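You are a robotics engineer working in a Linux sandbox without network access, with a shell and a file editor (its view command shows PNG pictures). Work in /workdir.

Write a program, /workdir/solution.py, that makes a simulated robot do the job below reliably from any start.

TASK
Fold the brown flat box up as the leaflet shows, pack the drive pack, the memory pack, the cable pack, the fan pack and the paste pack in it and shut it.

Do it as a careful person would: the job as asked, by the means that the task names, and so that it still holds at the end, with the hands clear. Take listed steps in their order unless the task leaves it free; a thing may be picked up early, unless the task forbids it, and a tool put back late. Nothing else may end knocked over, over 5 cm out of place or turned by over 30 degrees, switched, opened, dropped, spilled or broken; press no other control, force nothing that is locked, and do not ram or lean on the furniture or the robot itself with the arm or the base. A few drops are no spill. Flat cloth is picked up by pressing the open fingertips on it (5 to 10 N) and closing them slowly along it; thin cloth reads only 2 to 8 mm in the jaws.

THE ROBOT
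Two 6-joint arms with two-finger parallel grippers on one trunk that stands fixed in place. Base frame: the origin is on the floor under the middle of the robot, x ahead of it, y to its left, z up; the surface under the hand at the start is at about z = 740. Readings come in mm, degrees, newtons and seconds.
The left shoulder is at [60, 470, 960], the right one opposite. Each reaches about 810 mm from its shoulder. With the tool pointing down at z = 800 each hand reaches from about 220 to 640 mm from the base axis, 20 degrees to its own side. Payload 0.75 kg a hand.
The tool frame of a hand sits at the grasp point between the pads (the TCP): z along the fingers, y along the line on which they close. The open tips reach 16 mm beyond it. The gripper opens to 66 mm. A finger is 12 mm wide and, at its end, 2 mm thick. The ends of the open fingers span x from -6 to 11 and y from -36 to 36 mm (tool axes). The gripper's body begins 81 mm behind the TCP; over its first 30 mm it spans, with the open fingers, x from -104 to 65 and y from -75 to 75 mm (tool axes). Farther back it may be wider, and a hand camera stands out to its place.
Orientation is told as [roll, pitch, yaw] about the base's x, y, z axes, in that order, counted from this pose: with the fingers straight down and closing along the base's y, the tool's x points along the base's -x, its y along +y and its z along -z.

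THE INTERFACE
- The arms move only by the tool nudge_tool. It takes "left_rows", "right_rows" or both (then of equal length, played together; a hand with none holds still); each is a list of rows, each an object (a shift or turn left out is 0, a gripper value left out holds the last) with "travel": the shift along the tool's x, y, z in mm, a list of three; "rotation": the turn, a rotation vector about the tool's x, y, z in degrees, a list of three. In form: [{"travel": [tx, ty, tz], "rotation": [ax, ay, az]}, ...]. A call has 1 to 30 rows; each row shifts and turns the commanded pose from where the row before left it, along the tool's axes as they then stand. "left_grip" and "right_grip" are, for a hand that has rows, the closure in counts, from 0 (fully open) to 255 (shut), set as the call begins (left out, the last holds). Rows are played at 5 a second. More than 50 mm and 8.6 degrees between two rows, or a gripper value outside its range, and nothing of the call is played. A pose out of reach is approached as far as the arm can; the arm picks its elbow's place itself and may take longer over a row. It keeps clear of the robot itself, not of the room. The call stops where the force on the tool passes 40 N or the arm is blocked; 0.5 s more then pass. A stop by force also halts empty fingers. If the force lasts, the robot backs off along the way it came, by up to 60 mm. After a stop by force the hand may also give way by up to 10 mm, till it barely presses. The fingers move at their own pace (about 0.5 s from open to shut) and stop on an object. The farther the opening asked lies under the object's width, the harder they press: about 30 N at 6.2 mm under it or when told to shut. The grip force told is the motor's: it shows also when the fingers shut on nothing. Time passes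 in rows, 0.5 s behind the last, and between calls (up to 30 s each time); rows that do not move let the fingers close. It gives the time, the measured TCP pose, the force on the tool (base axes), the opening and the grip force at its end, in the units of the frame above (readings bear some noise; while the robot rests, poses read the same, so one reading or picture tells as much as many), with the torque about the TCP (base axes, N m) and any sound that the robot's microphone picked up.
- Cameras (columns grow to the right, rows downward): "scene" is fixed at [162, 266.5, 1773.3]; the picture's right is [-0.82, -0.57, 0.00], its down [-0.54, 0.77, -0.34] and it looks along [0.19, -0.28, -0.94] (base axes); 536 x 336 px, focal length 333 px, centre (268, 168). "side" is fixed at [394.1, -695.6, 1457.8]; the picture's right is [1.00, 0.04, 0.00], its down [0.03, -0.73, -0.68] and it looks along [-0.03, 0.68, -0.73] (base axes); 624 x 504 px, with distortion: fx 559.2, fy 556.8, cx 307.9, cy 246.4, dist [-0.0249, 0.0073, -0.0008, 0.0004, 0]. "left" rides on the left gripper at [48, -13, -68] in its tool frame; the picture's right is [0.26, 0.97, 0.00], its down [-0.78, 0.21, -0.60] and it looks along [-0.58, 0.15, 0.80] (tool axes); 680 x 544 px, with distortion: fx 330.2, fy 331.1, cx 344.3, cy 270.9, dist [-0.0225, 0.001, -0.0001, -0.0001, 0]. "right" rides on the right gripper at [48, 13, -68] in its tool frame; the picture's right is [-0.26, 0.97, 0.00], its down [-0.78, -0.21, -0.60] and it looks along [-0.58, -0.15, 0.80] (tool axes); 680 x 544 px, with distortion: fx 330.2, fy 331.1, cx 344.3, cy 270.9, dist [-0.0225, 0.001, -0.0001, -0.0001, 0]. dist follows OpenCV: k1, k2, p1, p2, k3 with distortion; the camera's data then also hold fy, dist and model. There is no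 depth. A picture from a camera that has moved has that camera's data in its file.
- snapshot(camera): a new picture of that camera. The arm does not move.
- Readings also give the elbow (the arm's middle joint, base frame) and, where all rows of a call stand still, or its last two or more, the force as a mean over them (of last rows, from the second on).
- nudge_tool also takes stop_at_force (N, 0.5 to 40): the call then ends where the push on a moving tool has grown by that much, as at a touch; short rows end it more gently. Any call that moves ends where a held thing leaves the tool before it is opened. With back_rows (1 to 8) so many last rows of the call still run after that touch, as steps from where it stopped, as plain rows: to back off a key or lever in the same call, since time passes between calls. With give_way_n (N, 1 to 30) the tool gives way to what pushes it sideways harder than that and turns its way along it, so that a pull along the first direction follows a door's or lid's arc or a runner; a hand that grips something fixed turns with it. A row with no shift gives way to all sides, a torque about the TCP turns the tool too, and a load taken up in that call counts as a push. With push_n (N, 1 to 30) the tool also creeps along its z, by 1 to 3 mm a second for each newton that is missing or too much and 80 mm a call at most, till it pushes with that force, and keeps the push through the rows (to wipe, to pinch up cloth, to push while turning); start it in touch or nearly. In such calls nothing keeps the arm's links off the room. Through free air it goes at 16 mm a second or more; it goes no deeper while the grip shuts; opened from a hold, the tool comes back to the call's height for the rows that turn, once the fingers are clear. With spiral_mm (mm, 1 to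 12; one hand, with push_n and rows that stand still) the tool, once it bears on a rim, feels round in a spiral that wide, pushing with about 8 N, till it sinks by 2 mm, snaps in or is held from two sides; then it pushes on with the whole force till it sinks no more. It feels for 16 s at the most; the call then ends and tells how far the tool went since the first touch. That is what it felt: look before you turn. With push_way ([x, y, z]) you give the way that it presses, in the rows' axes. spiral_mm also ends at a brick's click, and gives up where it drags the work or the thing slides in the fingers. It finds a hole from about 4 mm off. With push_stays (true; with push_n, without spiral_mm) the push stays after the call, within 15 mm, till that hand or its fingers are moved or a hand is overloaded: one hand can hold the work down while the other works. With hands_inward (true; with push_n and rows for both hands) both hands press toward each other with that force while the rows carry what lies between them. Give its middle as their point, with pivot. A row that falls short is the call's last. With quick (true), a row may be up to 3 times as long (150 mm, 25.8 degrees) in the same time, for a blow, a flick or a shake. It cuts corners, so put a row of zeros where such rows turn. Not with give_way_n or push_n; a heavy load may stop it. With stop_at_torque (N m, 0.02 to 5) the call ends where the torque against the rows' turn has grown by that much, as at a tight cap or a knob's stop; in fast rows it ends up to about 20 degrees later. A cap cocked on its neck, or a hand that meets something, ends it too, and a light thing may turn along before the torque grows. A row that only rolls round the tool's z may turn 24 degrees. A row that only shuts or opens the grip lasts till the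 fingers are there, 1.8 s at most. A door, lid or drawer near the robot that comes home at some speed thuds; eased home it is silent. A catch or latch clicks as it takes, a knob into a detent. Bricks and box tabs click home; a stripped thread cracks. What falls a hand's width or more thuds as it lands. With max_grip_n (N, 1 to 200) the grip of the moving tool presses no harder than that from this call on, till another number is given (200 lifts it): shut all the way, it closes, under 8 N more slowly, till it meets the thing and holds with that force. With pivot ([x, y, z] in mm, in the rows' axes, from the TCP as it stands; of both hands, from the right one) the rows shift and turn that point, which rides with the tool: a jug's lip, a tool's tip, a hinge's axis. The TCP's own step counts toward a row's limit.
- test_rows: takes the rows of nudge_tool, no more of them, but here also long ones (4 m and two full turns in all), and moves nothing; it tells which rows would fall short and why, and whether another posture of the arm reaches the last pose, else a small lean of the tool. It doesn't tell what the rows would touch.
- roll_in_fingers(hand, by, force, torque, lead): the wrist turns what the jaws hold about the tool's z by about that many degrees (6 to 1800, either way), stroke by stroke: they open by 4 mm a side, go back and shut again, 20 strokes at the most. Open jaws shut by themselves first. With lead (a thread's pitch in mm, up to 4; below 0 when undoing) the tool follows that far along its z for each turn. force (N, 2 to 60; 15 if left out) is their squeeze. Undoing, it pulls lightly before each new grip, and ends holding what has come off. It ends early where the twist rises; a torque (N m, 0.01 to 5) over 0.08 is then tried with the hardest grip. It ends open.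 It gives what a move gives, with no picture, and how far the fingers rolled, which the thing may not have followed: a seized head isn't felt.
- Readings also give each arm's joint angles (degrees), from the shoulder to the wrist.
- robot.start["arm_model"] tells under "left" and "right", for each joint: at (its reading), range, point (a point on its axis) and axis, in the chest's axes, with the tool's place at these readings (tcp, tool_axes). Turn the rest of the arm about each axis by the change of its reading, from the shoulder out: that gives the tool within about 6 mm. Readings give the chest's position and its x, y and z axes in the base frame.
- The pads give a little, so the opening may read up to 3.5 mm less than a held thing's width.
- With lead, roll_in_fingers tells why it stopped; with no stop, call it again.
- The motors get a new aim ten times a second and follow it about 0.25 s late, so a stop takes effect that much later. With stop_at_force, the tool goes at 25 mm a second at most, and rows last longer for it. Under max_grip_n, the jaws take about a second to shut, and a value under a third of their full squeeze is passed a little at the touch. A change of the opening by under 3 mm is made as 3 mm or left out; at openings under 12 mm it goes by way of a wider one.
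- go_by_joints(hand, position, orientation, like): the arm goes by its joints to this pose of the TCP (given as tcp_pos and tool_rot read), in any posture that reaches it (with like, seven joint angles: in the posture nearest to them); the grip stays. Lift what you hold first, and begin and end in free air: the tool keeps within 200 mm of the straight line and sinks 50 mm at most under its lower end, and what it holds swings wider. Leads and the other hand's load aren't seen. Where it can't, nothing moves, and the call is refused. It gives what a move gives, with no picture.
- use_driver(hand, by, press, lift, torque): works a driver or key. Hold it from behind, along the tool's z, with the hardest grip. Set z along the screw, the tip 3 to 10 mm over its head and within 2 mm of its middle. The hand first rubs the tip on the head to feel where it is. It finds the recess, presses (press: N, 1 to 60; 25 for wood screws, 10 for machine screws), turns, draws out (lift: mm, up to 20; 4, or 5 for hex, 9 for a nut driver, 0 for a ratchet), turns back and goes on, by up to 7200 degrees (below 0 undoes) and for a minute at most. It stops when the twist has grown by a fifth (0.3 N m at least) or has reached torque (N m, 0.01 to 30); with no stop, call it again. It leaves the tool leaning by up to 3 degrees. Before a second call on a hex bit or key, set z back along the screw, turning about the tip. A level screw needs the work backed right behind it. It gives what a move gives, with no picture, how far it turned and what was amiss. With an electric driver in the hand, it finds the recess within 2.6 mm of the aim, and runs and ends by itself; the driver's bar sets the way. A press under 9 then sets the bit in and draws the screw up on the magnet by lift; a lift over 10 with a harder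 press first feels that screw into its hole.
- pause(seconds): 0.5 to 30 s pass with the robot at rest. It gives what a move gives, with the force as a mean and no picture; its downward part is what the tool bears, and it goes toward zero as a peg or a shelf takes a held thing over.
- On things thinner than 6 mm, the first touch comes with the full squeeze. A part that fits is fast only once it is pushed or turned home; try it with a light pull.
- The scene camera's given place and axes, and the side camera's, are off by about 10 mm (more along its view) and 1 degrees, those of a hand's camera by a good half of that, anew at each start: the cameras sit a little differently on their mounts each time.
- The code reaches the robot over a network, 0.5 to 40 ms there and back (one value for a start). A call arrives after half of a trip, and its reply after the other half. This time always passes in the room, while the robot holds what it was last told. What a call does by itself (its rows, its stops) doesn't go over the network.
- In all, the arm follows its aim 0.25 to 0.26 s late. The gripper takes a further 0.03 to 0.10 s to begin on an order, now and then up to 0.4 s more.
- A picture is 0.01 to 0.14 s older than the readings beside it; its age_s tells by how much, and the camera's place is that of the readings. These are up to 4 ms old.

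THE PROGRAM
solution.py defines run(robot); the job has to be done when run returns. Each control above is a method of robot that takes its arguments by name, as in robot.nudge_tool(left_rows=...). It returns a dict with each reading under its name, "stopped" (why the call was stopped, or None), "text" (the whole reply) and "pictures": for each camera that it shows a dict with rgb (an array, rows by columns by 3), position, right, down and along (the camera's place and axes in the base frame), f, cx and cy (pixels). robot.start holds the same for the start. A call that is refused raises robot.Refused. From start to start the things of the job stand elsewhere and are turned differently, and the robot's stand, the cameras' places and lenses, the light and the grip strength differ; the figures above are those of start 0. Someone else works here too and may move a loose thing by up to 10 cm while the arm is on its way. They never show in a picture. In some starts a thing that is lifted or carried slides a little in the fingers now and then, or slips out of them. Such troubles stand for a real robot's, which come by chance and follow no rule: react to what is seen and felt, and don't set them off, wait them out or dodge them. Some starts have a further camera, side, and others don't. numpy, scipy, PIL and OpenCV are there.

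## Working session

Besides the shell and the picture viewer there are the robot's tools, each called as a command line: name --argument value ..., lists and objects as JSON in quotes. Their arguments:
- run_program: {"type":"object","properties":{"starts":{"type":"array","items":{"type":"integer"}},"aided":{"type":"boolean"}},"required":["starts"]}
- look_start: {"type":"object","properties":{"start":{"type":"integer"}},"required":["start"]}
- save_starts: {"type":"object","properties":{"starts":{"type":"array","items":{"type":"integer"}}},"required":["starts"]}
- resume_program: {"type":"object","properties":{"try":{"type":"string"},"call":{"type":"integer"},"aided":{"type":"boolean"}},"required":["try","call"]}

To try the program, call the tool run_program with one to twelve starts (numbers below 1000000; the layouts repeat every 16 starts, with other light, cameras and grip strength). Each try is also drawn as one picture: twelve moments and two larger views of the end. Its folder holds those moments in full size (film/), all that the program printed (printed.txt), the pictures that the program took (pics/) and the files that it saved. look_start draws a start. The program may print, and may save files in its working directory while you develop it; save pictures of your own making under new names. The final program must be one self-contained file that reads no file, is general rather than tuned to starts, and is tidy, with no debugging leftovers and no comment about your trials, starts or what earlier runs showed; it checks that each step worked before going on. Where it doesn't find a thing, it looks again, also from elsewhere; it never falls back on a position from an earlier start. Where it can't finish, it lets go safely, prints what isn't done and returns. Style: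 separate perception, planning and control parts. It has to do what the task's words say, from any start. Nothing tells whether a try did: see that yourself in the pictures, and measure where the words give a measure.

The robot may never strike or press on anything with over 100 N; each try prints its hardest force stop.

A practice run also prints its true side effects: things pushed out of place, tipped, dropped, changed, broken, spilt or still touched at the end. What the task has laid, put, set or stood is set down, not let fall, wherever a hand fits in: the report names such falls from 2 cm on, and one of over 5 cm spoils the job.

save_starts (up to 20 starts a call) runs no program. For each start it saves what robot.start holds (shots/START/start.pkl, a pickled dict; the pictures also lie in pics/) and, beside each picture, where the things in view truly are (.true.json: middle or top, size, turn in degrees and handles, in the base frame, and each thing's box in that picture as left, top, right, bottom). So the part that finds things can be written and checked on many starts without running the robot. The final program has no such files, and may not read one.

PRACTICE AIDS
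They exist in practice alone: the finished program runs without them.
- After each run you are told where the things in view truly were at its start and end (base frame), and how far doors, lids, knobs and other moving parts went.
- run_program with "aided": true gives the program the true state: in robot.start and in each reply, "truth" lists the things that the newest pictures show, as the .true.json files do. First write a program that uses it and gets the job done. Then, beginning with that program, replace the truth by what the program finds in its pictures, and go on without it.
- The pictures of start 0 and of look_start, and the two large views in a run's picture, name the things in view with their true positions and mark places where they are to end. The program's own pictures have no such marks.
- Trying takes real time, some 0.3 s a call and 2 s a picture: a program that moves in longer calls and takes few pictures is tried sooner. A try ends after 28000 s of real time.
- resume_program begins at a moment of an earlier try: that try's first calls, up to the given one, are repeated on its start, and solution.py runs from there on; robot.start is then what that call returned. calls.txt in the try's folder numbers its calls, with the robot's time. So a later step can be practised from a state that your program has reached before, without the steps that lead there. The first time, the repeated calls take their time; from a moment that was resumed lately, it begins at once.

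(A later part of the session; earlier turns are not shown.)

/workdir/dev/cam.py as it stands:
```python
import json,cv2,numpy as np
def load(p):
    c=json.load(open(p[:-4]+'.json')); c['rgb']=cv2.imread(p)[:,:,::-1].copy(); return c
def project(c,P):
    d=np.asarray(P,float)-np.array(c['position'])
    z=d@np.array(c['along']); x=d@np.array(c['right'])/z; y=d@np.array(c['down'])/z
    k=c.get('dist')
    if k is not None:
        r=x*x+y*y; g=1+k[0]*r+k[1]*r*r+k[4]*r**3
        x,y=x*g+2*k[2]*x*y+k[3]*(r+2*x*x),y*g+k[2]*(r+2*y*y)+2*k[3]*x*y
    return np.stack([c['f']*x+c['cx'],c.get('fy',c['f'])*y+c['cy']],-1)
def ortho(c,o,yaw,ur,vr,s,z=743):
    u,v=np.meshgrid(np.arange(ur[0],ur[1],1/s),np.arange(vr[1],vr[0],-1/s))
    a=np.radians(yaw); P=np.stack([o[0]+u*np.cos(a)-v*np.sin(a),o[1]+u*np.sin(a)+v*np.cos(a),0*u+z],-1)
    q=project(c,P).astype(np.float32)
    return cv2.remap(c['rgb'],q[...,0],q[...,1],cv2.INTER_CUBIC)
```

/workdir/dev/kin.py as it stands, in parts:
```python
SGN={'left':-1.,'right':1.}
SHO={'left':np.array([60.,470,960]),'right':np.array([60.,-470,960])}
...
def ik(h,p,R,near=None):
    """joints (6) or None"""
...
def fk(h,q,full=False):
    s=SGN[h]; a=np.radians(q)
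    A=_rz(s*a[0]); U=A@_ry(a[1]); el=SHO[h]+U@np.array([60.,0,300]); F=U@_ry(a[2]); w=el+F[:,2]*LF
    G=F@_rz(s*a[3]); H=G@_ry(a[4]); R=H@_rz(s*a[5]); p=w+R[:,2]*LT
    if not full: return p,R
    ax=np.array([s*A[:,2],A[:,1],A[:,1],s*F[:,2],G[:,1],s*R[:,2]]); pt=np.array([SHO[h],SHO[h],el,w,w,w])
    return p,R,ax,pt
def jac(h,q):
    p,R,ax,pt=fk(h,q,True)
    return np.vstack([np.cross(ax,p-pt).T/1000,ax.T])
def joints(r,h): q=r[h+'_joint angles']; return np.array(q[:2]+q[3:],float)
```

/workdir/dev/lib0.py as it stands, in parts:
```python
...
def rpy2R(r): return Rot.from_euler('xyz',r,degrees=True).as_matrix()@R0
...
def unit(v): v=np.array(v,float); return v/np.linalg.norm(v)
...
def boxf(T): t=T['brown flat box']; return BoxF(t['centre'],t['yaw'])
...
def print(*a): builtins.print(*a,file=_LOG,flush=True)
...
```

```bash
cd /workdir; cat > dev/calfit.py <<'E'
import sys,pickle; sys.path.insert(0,'/workdir/dev')
exec(open('/workdir/dev/lib0.py').read().split('import builtins')[0]); exec(open('/workdir/dev/kin.py').read())
from cam import project
from scipy.ndimage import map_coordinates
from scipy.optimize import least_squares
np.set_printoptions(precision=2,suppress=True,linewidth=160)
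# outline segments, right half, counter-clockwise (outward normal to the right of travel)
SEG=[[(0,-197.5),(35,-197.5)],[(40,-200),(70,-200)],[(75,-197.5),(96.5,-197.5)],[(96.5,-197.5),(96.5,-148)],[(105,-143),(143,-143),(152.5,-123),(152.5,-86)],[(153.5,-80),(153.5,80)],[(152.5,86),(152.5,123),(143,143),(110,143)],
 [(142,215),(142,280),(99,298)],[(91,304),(83,346),(0,346)]]
def samples(step=5):
    P=[];N=[];I=[];k=0
    for s in SEG:
        s=np.array(s,float)
        for a,b in zip(s[:-1],s[1:]):
            L=np.linalg.norm(b-a); d=(b-a)/L
            for t in np.arange(3,L-2,step):
                for m in(1,-1): P.append((a+d*t)*[m,1]); N.append(np.array([d[1]*m,-d[0]])); I.append((k,t/L))
            k+=1
    return np.array(P),np.array(N),np.array(I)
def moved(c,x):
    A=np.column_stack([c['right'],c['down'],c['along']]); A=Rot.from_rotvec(x[3:]*np.pi/180).as_matrix()@A
    d=dict(c); d['position']=np.array(c['position'])+x[:3]; d['right'],d['down'],d['along']=A.T; return d
def fit(c,B,fm):
    rgb=cv2.GaussianBlur(c['rgb'].astype(np.float32),(0,0),0.8)
    F=(rgb[...,0]-rgb[...,2])/(rgb.sum(2)+10)
    P,N,I=samples(); P3=B.o+np.c_[P,0*P[:,0]]@B.R.T; N3=np.c_[N,0*N[:,0]]@B.R.T
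    x=np.zeros(6)
    for L,sc in((45,10),(30,5),(15,2),(8,1),(5,.7)):
        d=moved(c,x); Q=P3.copy(); Q[:,2]+=3*(((d['position']-P3)*N3).sum(1)<0)
        ok=(Q-d['position'])@d['along']>40
        q=project(d,Q); T3=np.cross(N3,[0,0,1]); t=project(d,Q+T3)-q; n=np.c_[t[:,1],-t[:,0]]; n/=np.linalg.norm(n,axis=1)[:,None]
        n*=np.sign(((project(d,Q+N3)-q)*n).sum(1))[:,None]
        s=np.arange(-L-6,L+7); pts=q[:,None]+s[None,:,None]*n[:,None]
        v=map_coordinates(F,[pts[...,1],pts[...,0]],order=1,cval=np.nan); v[map_coordinates(fm,[pts[...,1],pts[...,0]],order=0,cval=1)>0]=np.nan
        ins=np.minimum(v[:,:-12],v[:,2:-10]); out=np.maximum(v[:,12:],v[:,10:-2])
        g=v[:,5:-7]-v[:,7:-5]; g=np.where((ins>.06)&(out<-.02)&np.isfinite(g),g,0)
        k=g.argmax(1); ar=np.arange(len(k)); ok&=(g[ar,k]>.03)&(k>0)&(k<2*L)&(np.abs((q-[340,272])/[400,330]).max(1)<1)&(np.linalg.norm(np.cross(unitrows(Q-d['position']),d['along']),axis=1)<.82)
        k=np.clip(k,1,2*L-1); w=np.stack([g[ar,k-1],g[ar,k],g[ar,k+1]]); off=k-L+(w[2]-w[0])/(w.sum(0)+1e-9)
        tgt=q+n*off[:,None]
        def res(x): return np.r_[((project(moved(c,x),Q[ok])-tgt[ok])*n[ok]).sum(1),x[:3]/20*sc,x[3:]/8*sc]
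        r=least_squares(res,x,loss='cauchy',f_scale=sc); x=r.x
    e=r.fun[:-6]; cov=np.linalg.inv(r.jac.T@r.jac)
    mm=np.abs(((project(moved(c,x),Q+N3)-project(moved(c,x),Q))*n).sum(1))
    return x,cov,(np.abs(e)<1.5).sum(),ok.sum(),np.c_[I[ok],-e/mm[ok]],(Q[ok],tgt[ok],n[ok])
def unitrows(a): return a/np.linalg.norm(a,axis=1)[:,None]
def getdata(run):
    D=[d for d in pickle.load(open(f'/workdir/runs/{run}/cal.pkl','rb')) if d['pic']]
    for d in D: d['pic']['rgb']=cv2.imdecode(d['pic']['png'],1)
    return D
if __name__=='__main__':
    out={}
    for run in ('011_start10','011_start5','011_start23'):
        D=getdata(run); B=boxf({t['name']:t for t in D[0]['r']['truth']}); RES=[]
        for h in SGN:
            G=np.array([d['pic']['rgb'].max(2) for d in D if d['h']==h]); m=np.percentile(G,60,axis=0)
            fm=cv2.dilate((m<0.55*np.percentile(m,80)).astype(np.uint8),np.ones((7,7),np.uint8))
            for i,d in enumerate(D):
                if d['h']!=h: continue
                x,cov,ni,n,e,obs=fit(d['pic'],B,fm); RES.append(e); out[run,i]=(x,cov,ni,n,obs)
                if run=='011_start10' and i%3==0: print(h,x,np.sqrt(np.diag(cov)).round(1),ni,n)
        RES=np.vstack(RES); print(run,[ (int(k),round(float(np.median(RES[(RES[:,0]==k)&(RES[:,1]<.5),2])),1),round(float(np.median(RES[(RES[:,0]==k)&(RES[:,1]>.5),2])),1)) for k in np.unique(RES[:,0])])
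    pickle.dump(out,open('/workdir/dev/calfit.pkl','wb'))
E
python3 dev/calfit.py 2>&1 | tail -25
```

```text
left [ -3.82  -5.53 -15.23   0.03  -1.66   1.  ] [7.3 5.7 2.7 1.3 2.4 0.3] 48 48
left [  7.72   8.85 -10.11   0.46  -1.9    0.08] [2.7 3.1 1.3 0.4 0.5 0.5] 82 86
left [ -4.62 -17.66  -7.08   1.56  -0.17   0.3 ] [1.3 1.4 1.2 0.3 0.1 0.2] 91 94
left [ 5.05  8.18 -8.45 -0.43 -2.6  -0.1 ] [0.7 0.5 1.3 0.1 0.2 0.1] 93 97
left [  8.49   0.94 -14.66   1.67  -0.22  -0.42] [0.5 0.5 0.7 0.1 0.1 0.1] 89 106
left [14.72 -3.83 -9.62 -0.79 -2.22 -0.64] [1.6 6.9 2.8 0.6 0.7 1.3] 62 66
left [ 7.5  -3.15 -9.6  -1.57 -2.73 -2.34] [1.8 8.3 2.9 1.  0.7 1.6] 70 70
left [  5.33   5.79 -13.14   0.33  -1.87   1.16] [0.3 1.5 2.4 0.2 0.3 0.1] 130 130
right [ 0.15 -3.57 -6.8   2.2   2.43 -5.36] [5.  2.  3.5 0.4 1.5 0.3] 81 83
right [ 7.18  0.33 -0.49  0.6   2.81 -4.62] [0.3 0.6 0.7 0.1 0.1 0.1] 100 104
right [  4.96  -4.39 -13.31   2.78   1.58  -4.15] [2.6 1.5 9.8 1.5 0.7 0.4] 53 53
right [18.98 -2.79  0.63  1.04  4.88 -2.35] [7.4 2.3 4.8 1.1 0.9 1.1] 68 69
right [ 8.91 -3.29 -3.61  1.29  3.36 -4.16] [0.3 0.4 0.5 0.  0.1 0.1] 151 156
right [ 5.14 -1.33 -2.18  0.43  2.54 -4.24] [1.8 0.5 0.5 0.1 0.3 0.2] 75 80
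right [ 1.38  5.23 -4.62  1.41  1.35 -5.55] [0.6 2.3 0.6 0.1 0.2 0.1] 136 139
right [ 8.16 -7.3  -0.89  2.94  3.43 -4.62] [12.3 23.6  9.1  3.9  2.4  3.5] 61 62
011_start10 [(0, -0.0, -0.0), (1, 0.1, 0.1), (2, -0.1, -0.1), (3, -0.2, 0.7), (4, 0.0, 0.0), (5, -0.3, -0.2), (6, -0.2, -0.3), (7, 0.1, 0.1), (8, -0.2, -0.1), (9, -0.0, -0.1), (10, 0.0, 0.0), (11, 0.0, 0.0), (12, -0.6, -1.8), (13, 0.0, -1.1), (14, 0.2, 0.1)]
011_start5 [(0, -0.1, -0.1), (1, 0.1, 0.1), (2, -0.0, -0.0), (3, -0.1, 0.8), (4, 0.0, 0.0), (5, -0.6, -0.1), (6, -0.1, -0.5), (7, 0.1, 0.1), (8, -0.3, -0.1), (9, -0.0, -0.1), (10, 0.0, 0.0), (11, -0.0, 0.0), (12, -0.0, -1.0), (13, 0.2, -0.9), (14, 0.2, 0.2)]
011_start23 [(0, -0.0, -0.0), (1, 0.1, 0.1), (2, -0.0, -0.0), (3, -0.1, 0.8), (4, 0.0, -0.0), (5, -0.2, -0.1), (6, -0.1, -0.2), (7, 0.1, 0.1), (8, -0.1, -0.0), (9, -0.0, -0.1), (10, 0.0, 0.0), (11, -0.0, 0.0), (12, -0.3, -0.5), (13, 0.1, -0.8), (14, 0.1, 0.0)]
```

```bash
cd /workdir; cat > dev/calmodel.py <<'E'
exec(open('/workdir/dev/calfit.py').read().split("if __name__")[0])
out=pickle.load(open('/workdir/dev/calfit.pkl','rb'))
def grav(h,q):
    p,R,ax,pt=fk(h,q,True); el,w=pt[2],pt[3]
    M=[(0.8,SHO[h]+(el-SHO[h])*.7,1),(0.73,el+(w-el)*.6,3),(0.12,w+R[:,2]*40,4),(0.7,p+R@np.array([-12,0,-105.]),5)]
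    return np.array([sum(m*9.81*ax[j]@np.cross((c-pt[j])/1000,[0,0,-1]) for m,c,k in M if k>=j) for j in range(6)])
sets=[]
for run in ('011_start10','011_start5','011_start23'):
    D=pickle.load(open(f'/workdir/runs/{run}/cal.pkl','rb')); D=[d for d in D if d['pic']]
    for h in SGN:
        L=[]
        for i,d in enumerate(D):
            if d['h']!=h: continue
            x,cov,ni,n,obs=out[run,i]
            if ni<45 or ni<.85*n: continue
            r=d['r']; p,R=np.array(r[h+'_tcp_pos']),rpy2R(r[h+'_tool_rot']); q=ik(h,p,R,joints(r,h)); c=d['pic']
            W=np.linalg.cholesky(np.linalg.inv(cov+np.diag([.5,.5,.5,.1,.1,.1])**2)).T
            L.append(dict(q=q,g=grav(h,q),x=x,W=W,cp=R.T@(c['position']-p),J=jac(h,q),p=p,R=R,s=np.sign(d['qc']-d['q0'])))
        sets.append((run,h,L))
def design(l,h,kinds):
    J=l['J'].copy(); J[:3]*=1000*np.pi/180; r=l['R']@l['cp']
    Jc=np.vstack([J[:3]+np.cross(J[3:].T*np.pi/180,r).T,J[3:]])
    Z=np.zeros((3,3)); R=l['R']; K={}
    K['off']=(Jc,[1.5]*6); K['sag']=(Jc[:,1:]*l['g'][1:],[.3,.5,3,3,10]); K['play']=(Jc[:,1:]*np.tanh(l['g'][1:]/.02),[1]*5); K['dir']=(Jc*l['s'],[1]*6)
    K['cam']=(np.block([[R,Z],[Z,R]]),[4,4,4,4,4,4]); K['base']=(np.eye(6)[:,[0,1,5]]+np.c_[np.zeros((6,2)),np.r_[np.cross([0,0,np.pi/180],l['p']+r-[430,-80,740]),0,0,0]],[.5,.5,.4])
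    K['world']=(np.eye(6),[5,5,5,2,2,2])
    return np.hstack([K[k][0] for k in kinds]),np.concatenate([K[k][1] for k in kinds]),[len(K[k][1]) for k in kinds]
if __name__=='__main__':
  for kinds in (['cam','base'],['cam','base','off'],['cam','base','off','sag'],['cam','base','off','play'],['cam','base','off','sag','play'],['cam','base','off','sag','dir'],['cam','base','off','sag','world']):
    S=[];TX=[]
    for run,h,L in sets:
        A=np.vstack([l['W']@design(l,h,kinds)[0] for l in L]); y=np.concatenate([l['W']@l['x'] for l in L]); _,sg,ns=design(L[0],h,kinds)
        c=np.linalg.solve(A.T@A+np.diag(1/sg**2),A.T@y); S.append(np.sqrt(np.mean((y-A@c)**2)))
        TX.append(f'  {run[4:]} {h} {len(L)} '+' '.join(f'{k}{v}' for k,v in zip(kinds,np.split(c.round(1),np.cumsum(ns)[:-1])) if k!='base'))
    print(kinds,np.round(S,2))
    if kinds[-1]=='play' and len(kinds)==5: print('\n'.join(TX))
E
python3 dev/calmodel.py
```

```text
['cam', 'base'] [6.59 5.51 4.83 6.65 8.49 6.6 ]
['cam', 'base', 'off'] [1.89 1.55 1.29 1.16 2.08 1.02]
['cam', 'base', 'off', 'sag'] [1.82 1.46 1.27 1.15 2.01 1.02]
['cam', 'base', 'off', 'play'] [1.85 1.46 1.28 1.16 2.02 1.02]
['cam', 'base', 'off', 'sag', 'play'] [1.81 1.43 1.27 1.14 1.99 1.01]
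  start10 left 21 cam[-9.   3.3 12.1 -0.4 -0.4 -2.4] off[ 0.8  0.4 -0.6 -2.7 -0.8  0.4] sag[-0.   0.3 -0.1 -0.3  1.7] play[ 0.2 -0.3  0.1 -0.  -0.1]
  start10 right 23 cam[-2.6 -0.5  4.9  0.6  0.3  2.4] off[-0.9  0.2 -0.7  2.4  0.4  0.3] sag[-0.   0.3  0.2 -0.1 -5.5] play[ 0.1 -0.3  0.1  0.1  0.1]
  start5 left 19 cam[-11.8  10.9   0.3  -0.2   0.1  -0.6] off[ 0.6 -0.   0.1 -1.8 -0.4 -0.9] sag[ 0.   0.   0.2 -0.1  2. ] play[-0.   0.   0.   0.  -0.1]
  start5 right 24 cam[ 5.4 -0.  -4.4 -0.2  0.5  1.6] off[ 1.  -0.   0.  -2.6 -0.5  0.1] sag[-0.   0.   0.5 -0.4 -1.4] play[-0.   0.  -0.1  0.1  0. ]
  start23 left 18 cam[ 4.4  0.7 -4.8  0.5 -0.4  0.4] off[ 1.2 -0.4  0.5 -2.2 -3.1  0. ] sag[  0.    0.1   0.4  -0.7 -11.3] play[-0.2  0.2 -0.1  0.2  0.1]
  start23 right 23 cam[-1.1 -1.7  0.1  0.1 -0.4 -0.7] off[ 0.3  0.6 -0.7 -1.8  1.8 -0.3] sag[-0.   0.1  0.2  0.1  2.5] play[ 0.3 -0.3 -0.  -0.  -0.1]
['cam', 'base', 'off', 'sag', 'dir'] [1.73 1.17 1.23 1.14 1.97 0.99]
['cam', 'base', 'off', 'sag', 'world'] [1.78 1.41 1.22 1.13 1.84 0.91]
```

```bash
cd /workdir
cat > t7.py <<'E'
exec(open('/workdir/dev/calfit.py').read().split("if __name__")[0])
D=getdata('011_start23'); o=[]
for h in SGN:
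    G=np.array([d['pic']['rgb'] for d in D if d['h']==h]); m=np.percentile(G,60,axis=0)
    im=(255*(m/255)**.5).astype(np.uint8)[100:544,:,::-1]; im=cv2.resize(im,None,fx=1.35,fy=1.35); o.append(im)
    c=[d['pic'] for d in D if d['h']==h][0]; r=[d['r'] for d in D if d['h']==h][0]; R=rpy2R(r[h+'_tool_rot'])
    print(h,R.T@(c['position']-np.array(r[h+'_tcp_pos'])),R.T@np.column_stack([c['right'],c['down'],c['along']]),c['f'],c['cx'],c['cy'],c.get('dist'))
cv2.imwrite('v/a.png',np.hstack(o))
for s in range(16):
    d=pickle.load(open(f'shots/{s}/start.pkl','rb')); c=d['pictures']['left']; R=rpy2R(d['left_tool_rot'])
    print(s,R.T@(c['position']-np.array(d['left_tcp_pos'])),R.T@c['along'],c['f'],c['cx'],c['cy'],c['rgb'].shape, d['pictures']['scene']['f'])
E
python3 t7.py
```

```text
left [ 47.82 -13.08 -68.  ] [[ 0.26 -0.78 -0.58]
 [ 0.97  0.21  0.15]
 [ 0.   -0.6   0.8 ]] 330.2 344.3 270.9 [-0.02  0.   -0.   -0.    0.  ]
right [ 48.35  13.4  -68.48] [[-0.26 -0.78 -0.58]
 [ 0.97 -0.21 -0.15]
 [ 0.   -0.6   0.8 ]] 330.2 344.3 270.9 [-0.02  0.   -0.   -0.    0.  ]
0 [ 47.76 -12.72 -67.89] [-0.58  0.15  0.8 ] 330.2 344.3 270.9 (544, 680, 3) 333.2
1 [ 47.67 -12.95 -67.95] [-0.58  0.15  0.8 ] 330.2 344.3 270.9 (544, 680, 3) 461.6
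2 [ 47.93 -12.69 -68.25] [-0.58  0.15  0.8 ] 330.2 344.3 270.9 (544, 680, 3) 461.6
3 [ 47.67 -13.05 -68.04] [-0.58  0.15  0.8 ] 330.2 344.3 270.9 (544, 680, 3) 352.5
4 [ 47.74 -13.14 -67.95] [-0.58  0.15  0.8 ] 330.2 344.3 270.9 (544, 680, 3) 368.7
5 [ 50.62 -13.86 -65.56] [-0.58  0.15  0.8 ] 330.2 344.3 270.9 (544, 680, 3) 371.8
6 [ 47.94 -12.88 -68.01] [-0.58  0.15  0.8 ] 330.2 344.3 270.9 (544, 680, 3) 461.6
7 [ 47.96 -12.72 -67.98] [-0.58  0.15  0.8 ] 330.2 344.3 270.9 (544, 680, 3) 461.6
8 [ 47.62 -13.02 -68.05] [-0.58  0.15  0.8 ] 330.2 344.3 270.9 (544, 680, 3) 324.3
9 [ 47.85 -12.44 -67.84] [-0.58  0.15  0.8 ] 330.2 344.3 270.9 (544, 680, 3) 461.6
10 [ 47.99 -12.74 -67.98] [-0.58  0.15  0.8 ] 330.2 344.3 270.9 (544, 680, 3) 308.9
11 [ 47.85 -12.93 -68.25] [-0.57  0.15  0.8 ] 330.2 344.3 270.9 (544, 680, 3) 399.1
12 [ 47.89 -13.13 -68.19] [-0.58  0.15  0.8 ] 330.2 344.3 270.9 (544, 680, 3) 398.2
13 [ 47.69 -12.47 -67.93] [-0.58  0.15  0.8 ] 330.2 344.3 270.9 (544, 680, 3) 354.9
14 [ 47.73 -12.93 -68.13] [-0.58  0.15  0.8 ] 330.2 344.3 270.9 (544, 680, 3) 345.7
15 [ 47.65 -12.65 -68.12] [-0.58  0.15  0.8 ] 330.2 344.3 270.9 (544, 680, 3) 344.2
```

View /workdir/v/a.png

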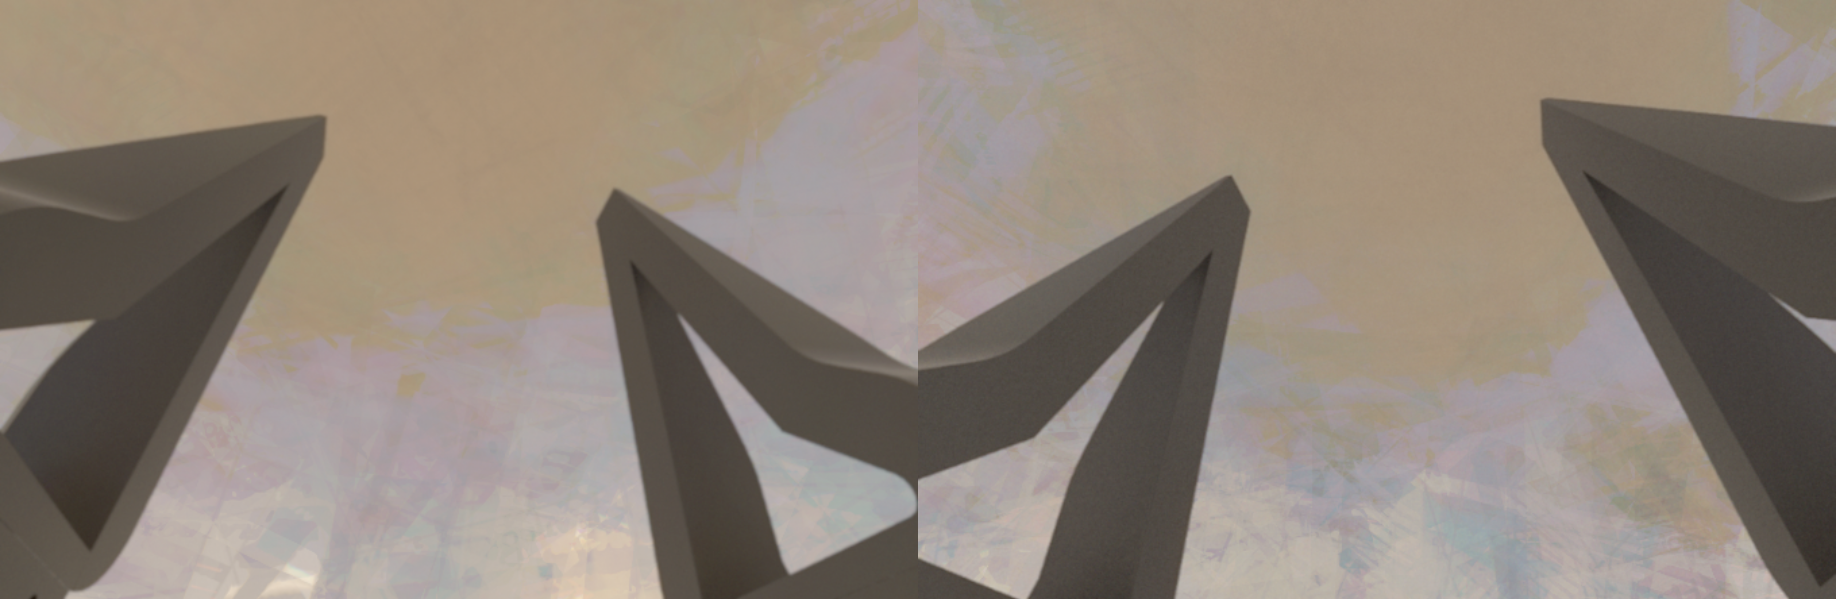

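```bash
cd /workdir; cat > dev/fing.py <<'E'
exec(open('/workdir/dev/calmodel.py').read().split("if __name__")[0])
def undist(c,p):
    K=np.array([[c['f'],0,c['cx']],[0,c['fy'],c['cy']],[0,0,1]]); return cv2.undistortPoints(np.array(p,np.float64)[:,None],K,np.array(c['dist']))[:,0]
def lines(im,c,h):
    g=cv2.GaussianBlur(im.max(2).astype(np.float32),(0,0),.7); th=.5*(np.percentile(g,15)+np.percentile(g,70))
    m=cv2.morphologyEx((g<th).astype(np.uint8),cv2.MORPH_OPEN,np.ones((3,3),np.uint8)); n,lab,st,ce=cv2.connectedComponentsWithStats(m)
    ks=sorted(np.argsort(-st[1:,4])[:2]+1,key=lambda k:ce[k][0]); out=[]
    for k,sg in zip(ks,(1,-1)):
        C=max(cv2.findContours((lab==k).astype(np.uint8),cv2.RETR_EXTERNAL,cv2.CHAIN_APPROX_NONE)[0],key=len)
        A=cv2.approxPolyDP(C,3,True)[:,0].astype(float); i=np.argmax(A@[sg*.7,-1]); d=1 if A[(i+1)%len(A)][1]-A[i][1]>0 and np.linalg.norm(A[(i+1)%len(A)]-A[i])<60 else -1
        V=[A[(i+d*j)%len(A)] for j in(-1,0,1,2)]; Ls=[]
        for j,(a,b_) in enumerate(zip(V[:-1],V[1:])):
            if j==0: a=b_+unit(a-b_)*min(130,np.linalg.norm(a-b_))
            if j==2: b_=a+unit(b_-a)*min(220,np.linalg.norm(a-b_))
            L=np.linalg.norm(b_-a); t=(b_-a)/L; nn=np.array([t[1],-t[0]]); P=a+np.arange(6,L-6,2)[:,None]*t; s=np.arange(-5,5.1,.5)
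            pts=P[:,None]+s[None,:,None]*nn; v=map_coordinates(g,[pts[...,1],pts[...,0]],order=1); gr=np.abs(np.gradient(v,axis=1))**3
            Ls.append(P+nn*((gr*s).sum(1)/gr.sum(1))[:,None])
        out.append(Ls)
    return out
def inter(A,B):
    la,lb=[cv2.fitLine(X.astype(np.float32),cv2.DIST_HUBER,0,.01,.01)[:,0] for X in(A,B)]
    t=np.linalg.solve(np.c_[la[:2],-lb[:2]],lb[2:]-la[2:]); return la[2:]+la[:2]*t[0]
if __name__=='__main__':
  FL={}
  for run,h,L in sets:
    D=[d for d in getdata(run) if d['h']==h]; m=np.percentile(np.array([d['pic']['rgb'] for d in D]),60,axis=0); c=D[0]['pic']
    F=lines(m,c,h); FL[run,h]=[[undist(c,x) for x in f] for f in F]
    print(run,h,[ (inter(f[0],f[1]).round(1),inter(f[1],f[2]).round(1)) for f in F])
  pickle.dump(FL,open('/workdir/dev/fl.pkl','wb'))
E
python3 dev/fing.py 2>&1 | sed 's/array//g; s/, dtype=float32//g'
```

```text
Traceback (most recent call last):
  File "/workdir/dev/fing.py", line 1, in <module>
    exec(open('/workdir/dev/calmodel.py').read().split("if __name__")[0])
    ~~~~^^^^^^^^^^^^^^^^^^^^^^^^^^^^^^^^^^^^^^^^^^^^^^^^^^^^^^^^^^^^^^^^^
  File "<string>", line 1
    exec(open('/workdir/dev/calfit.py').read().split("
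                                                     ^
SyntaxError: unterminated string literal (detected at line 1)
```

```bash
cd /workdir; ls dev runs; cat dev/lib0.py
```

```text
dev:
calfit.pkl
calfit.py
calmodel.py
cam.py
e1.py
e2.py
e3.py
e4.py
e5.py
e6.py
e7.py
fing.py
kin.py
last.sh
lib0.py
mk.sh
mont.py

runs:
002_start0
003_start0
004_start0
005_start0
006_start9
007_start9
008_start9
009_start9
010_start9
011_start10
011_start23
011_start5
import numpy as np, math, pickle, cv2
from scipy.spatial.transform import Rotation as Rot, Slerp
R0=np.diag([-1.,1.,-1.])
def rpy2R(r): return Rot.from_euler('xyz',r,degrees=True).as_matrix()@R0
def R2rpy(R): return Rot.from_matrix(R@R0).as_euler('xyz',degrees=True)
def unit(v): v=np.array(v,float); return v/np.linalg.norm(v)
def frame(z,y):
    z=unit(z); y=np.array(y,float); y=unit(y-z*(y@z)); return np.column_stack([np.cross(y,z),y,z])
def f1(v): return np.round(np.array(v,float),1).tolist()
class Bot:
    def __init__(s,robot):
        s.r=robot; s.last=robot.start
        s.cmd={h:s.meas(h) for h in('left','right')}
        s.n=0
    def meas(s,h): return np.array(s.last[h+'_tcp_pos'],float),rpy2R(s.last[h+'_tool_rot'])
    def rows(s,h,poses,n):
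        p,R=s.cmd[h]; out=[]
        for (p1,R1),k in zip(poses,n):
            dR=Rot.from_matrix(R.T@R1).as_rotvec()
            pa,Ra=p,R
            for i in range(1,k+1):
                pn=pa+(p1-pa)*i/k; Rn=Ra@Rot.from_rotvec(dR*i/k).as_matrix()
                out.append({'travel':(R.T@(pn-p)).tolist(),'rotation':np.degrees(dR/k).tolist()})
                p,R=pn,Rn
        return out,(p,R)
    def go(s,left=None,right=None,step=30,ang=7,say=True,**kw):
        T={}
        for h,t in(('left',left),('right',right)):
            if t is not None:
                if isinstance(t,tuple): t=[t]
                T[h]=[(np.array(p,float),R) for p,R in t]
        for h,t in T.items():
            for p,R in t:
                q=ik(h,p,R)
                if q is None or q[1]>70: print('UNREACH',h,f1(p))
        m=max(len(t) for t in T.values())
        n=[1]*m
        for h,t in T.items():
            t+= [t[-1]]*(m-len(t))
            p,R=s.cmd[h]
            for i,(p1,R1) in enumerate(t):
                n[i]=max(n[i],math.ceil(np.linalg.norm(p1-p)/step),math.ceil(np.degrees(Rot.from_matrix(R.T@R1).magnitude())/ang))
                p,R=p1,R1
        rows={}
        for h,t in T.items(): rows[h],s.cmd[h]=s.rows(h,t,n)
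        N=sum(n)
        for i in range(0,N,30):
            s.last=s.r.nudge_tool(**{h+'_rows':rows[h][i:i+30] for h in rows},**kw)
            ex=[l for l in s.last['text'].split('\n') if not l.startswith(('clock','left_','right_','chest','left joints','right joints'))]
            if ex: print('  !!',ex)
            if s.last['stopped']:
                print('STOP',s.last['stopped'])
                for h in T: s.cmd[h]=s.meas(h)
                break
        if say:
            for h in T: s.say(h)
        return s.last
    def say(s,h):
        p,R=s.meas(h); pc,Rc=s.cmd[h]
        print(h[0],np.round(p).astype(int),'e',np.round(p-pc).astype(int),'F',np.round(s.last[h+'_force']).astype(int),'w',round(s.last[h+'_grip_width']),s.last.get('sound',''))
    def snap(s,c):
        r=s.r.snapshot(camera=c); s.snapr=r; return r['pictures'][c]
SH={'brown flat box ':'','left ':'L','right ':'R','front ':'f','back ':'b','lid wing':'wing','lid flap':'flap',' ':''}
def short(n):
    for a,c in SH.items(): n=n.replace(a,c)
    return n
def truth(b,cam=None,say=True):
    if cam: b.snap(cam); r=b.snapr
    else: r=b.last
    T={t['name']:t for t in r['truth']}
    if say:
        x=T.get('brown flat box')
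        print('   T',(x['centre'],x['yaw'],x['tilt']) if x else None,' '.join(f"{short(n)}={t['now']:.0f}" for n,t in sorted(T.items()) if 'now' in t and abs(t['now'])>.5))
    return T
class BoxF:
    def __init__(s,c,yaw):
        s.o=np.array([c[0],c[1],740.]); s.R=Rot.from_euler('z',yaw,degrees=True).as_matrix()
    def __call__(s,tip,z,y,off=(0,0,16)):
        R=s.R@frame(z,y); return (s.o+s.R@np.array(tip,float)-R@np.array(off,float),R)
def boxf(T): t=T['brown flat box']; return BoxF(t['centre'],t['yaw'])
def sd(a): return math.sin(math.radians(a))
def cd(a): return math.cos(math.radians(a))
CAMP={'left':np.array([48.,-13,-68]),'right':np.array([48.,13,-68])}
CAMR={'left':np.array([[0.26,0.97,0],[-0.78,0.21,-0.6],[-0.58,0.15,0.8]]).T,'right':np.array([[-0.26,0.97,0],[-0.78,-0.21,-0.6],[-0.58,-0.15,0.8]]).T}
for h in CAMR: CAMR[h]=Rot.from_matrix(CAMR[h]).as_matrix()
def campose(h,pos,along,down):
    R=frame(along,down)@CAMR[h].T
    return (np.array(pos,float)-R@CAMP[h],R)

import builtins
_LOG=open('log.txt','w')
def print(*a): builtins.print(*a,file=_LOG,flush=True)
def servo(b,h,pose,n=2,gain=0.9,lim=50,**kw):
    """go to pose, then lean the command further to make up for the arm's give"""
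    for i in range(n):
        e=pose[0]-b.meas(h)[0]
        off=b.cmd[h][0]+gain*e-pose[0]
        off*=min(1,lim/max(np.linalg.norm(off),1e-6))
        b.go(**{h:(pose[0]+off,pose[1])},step=10,say=(i==n-1),**kw)
```

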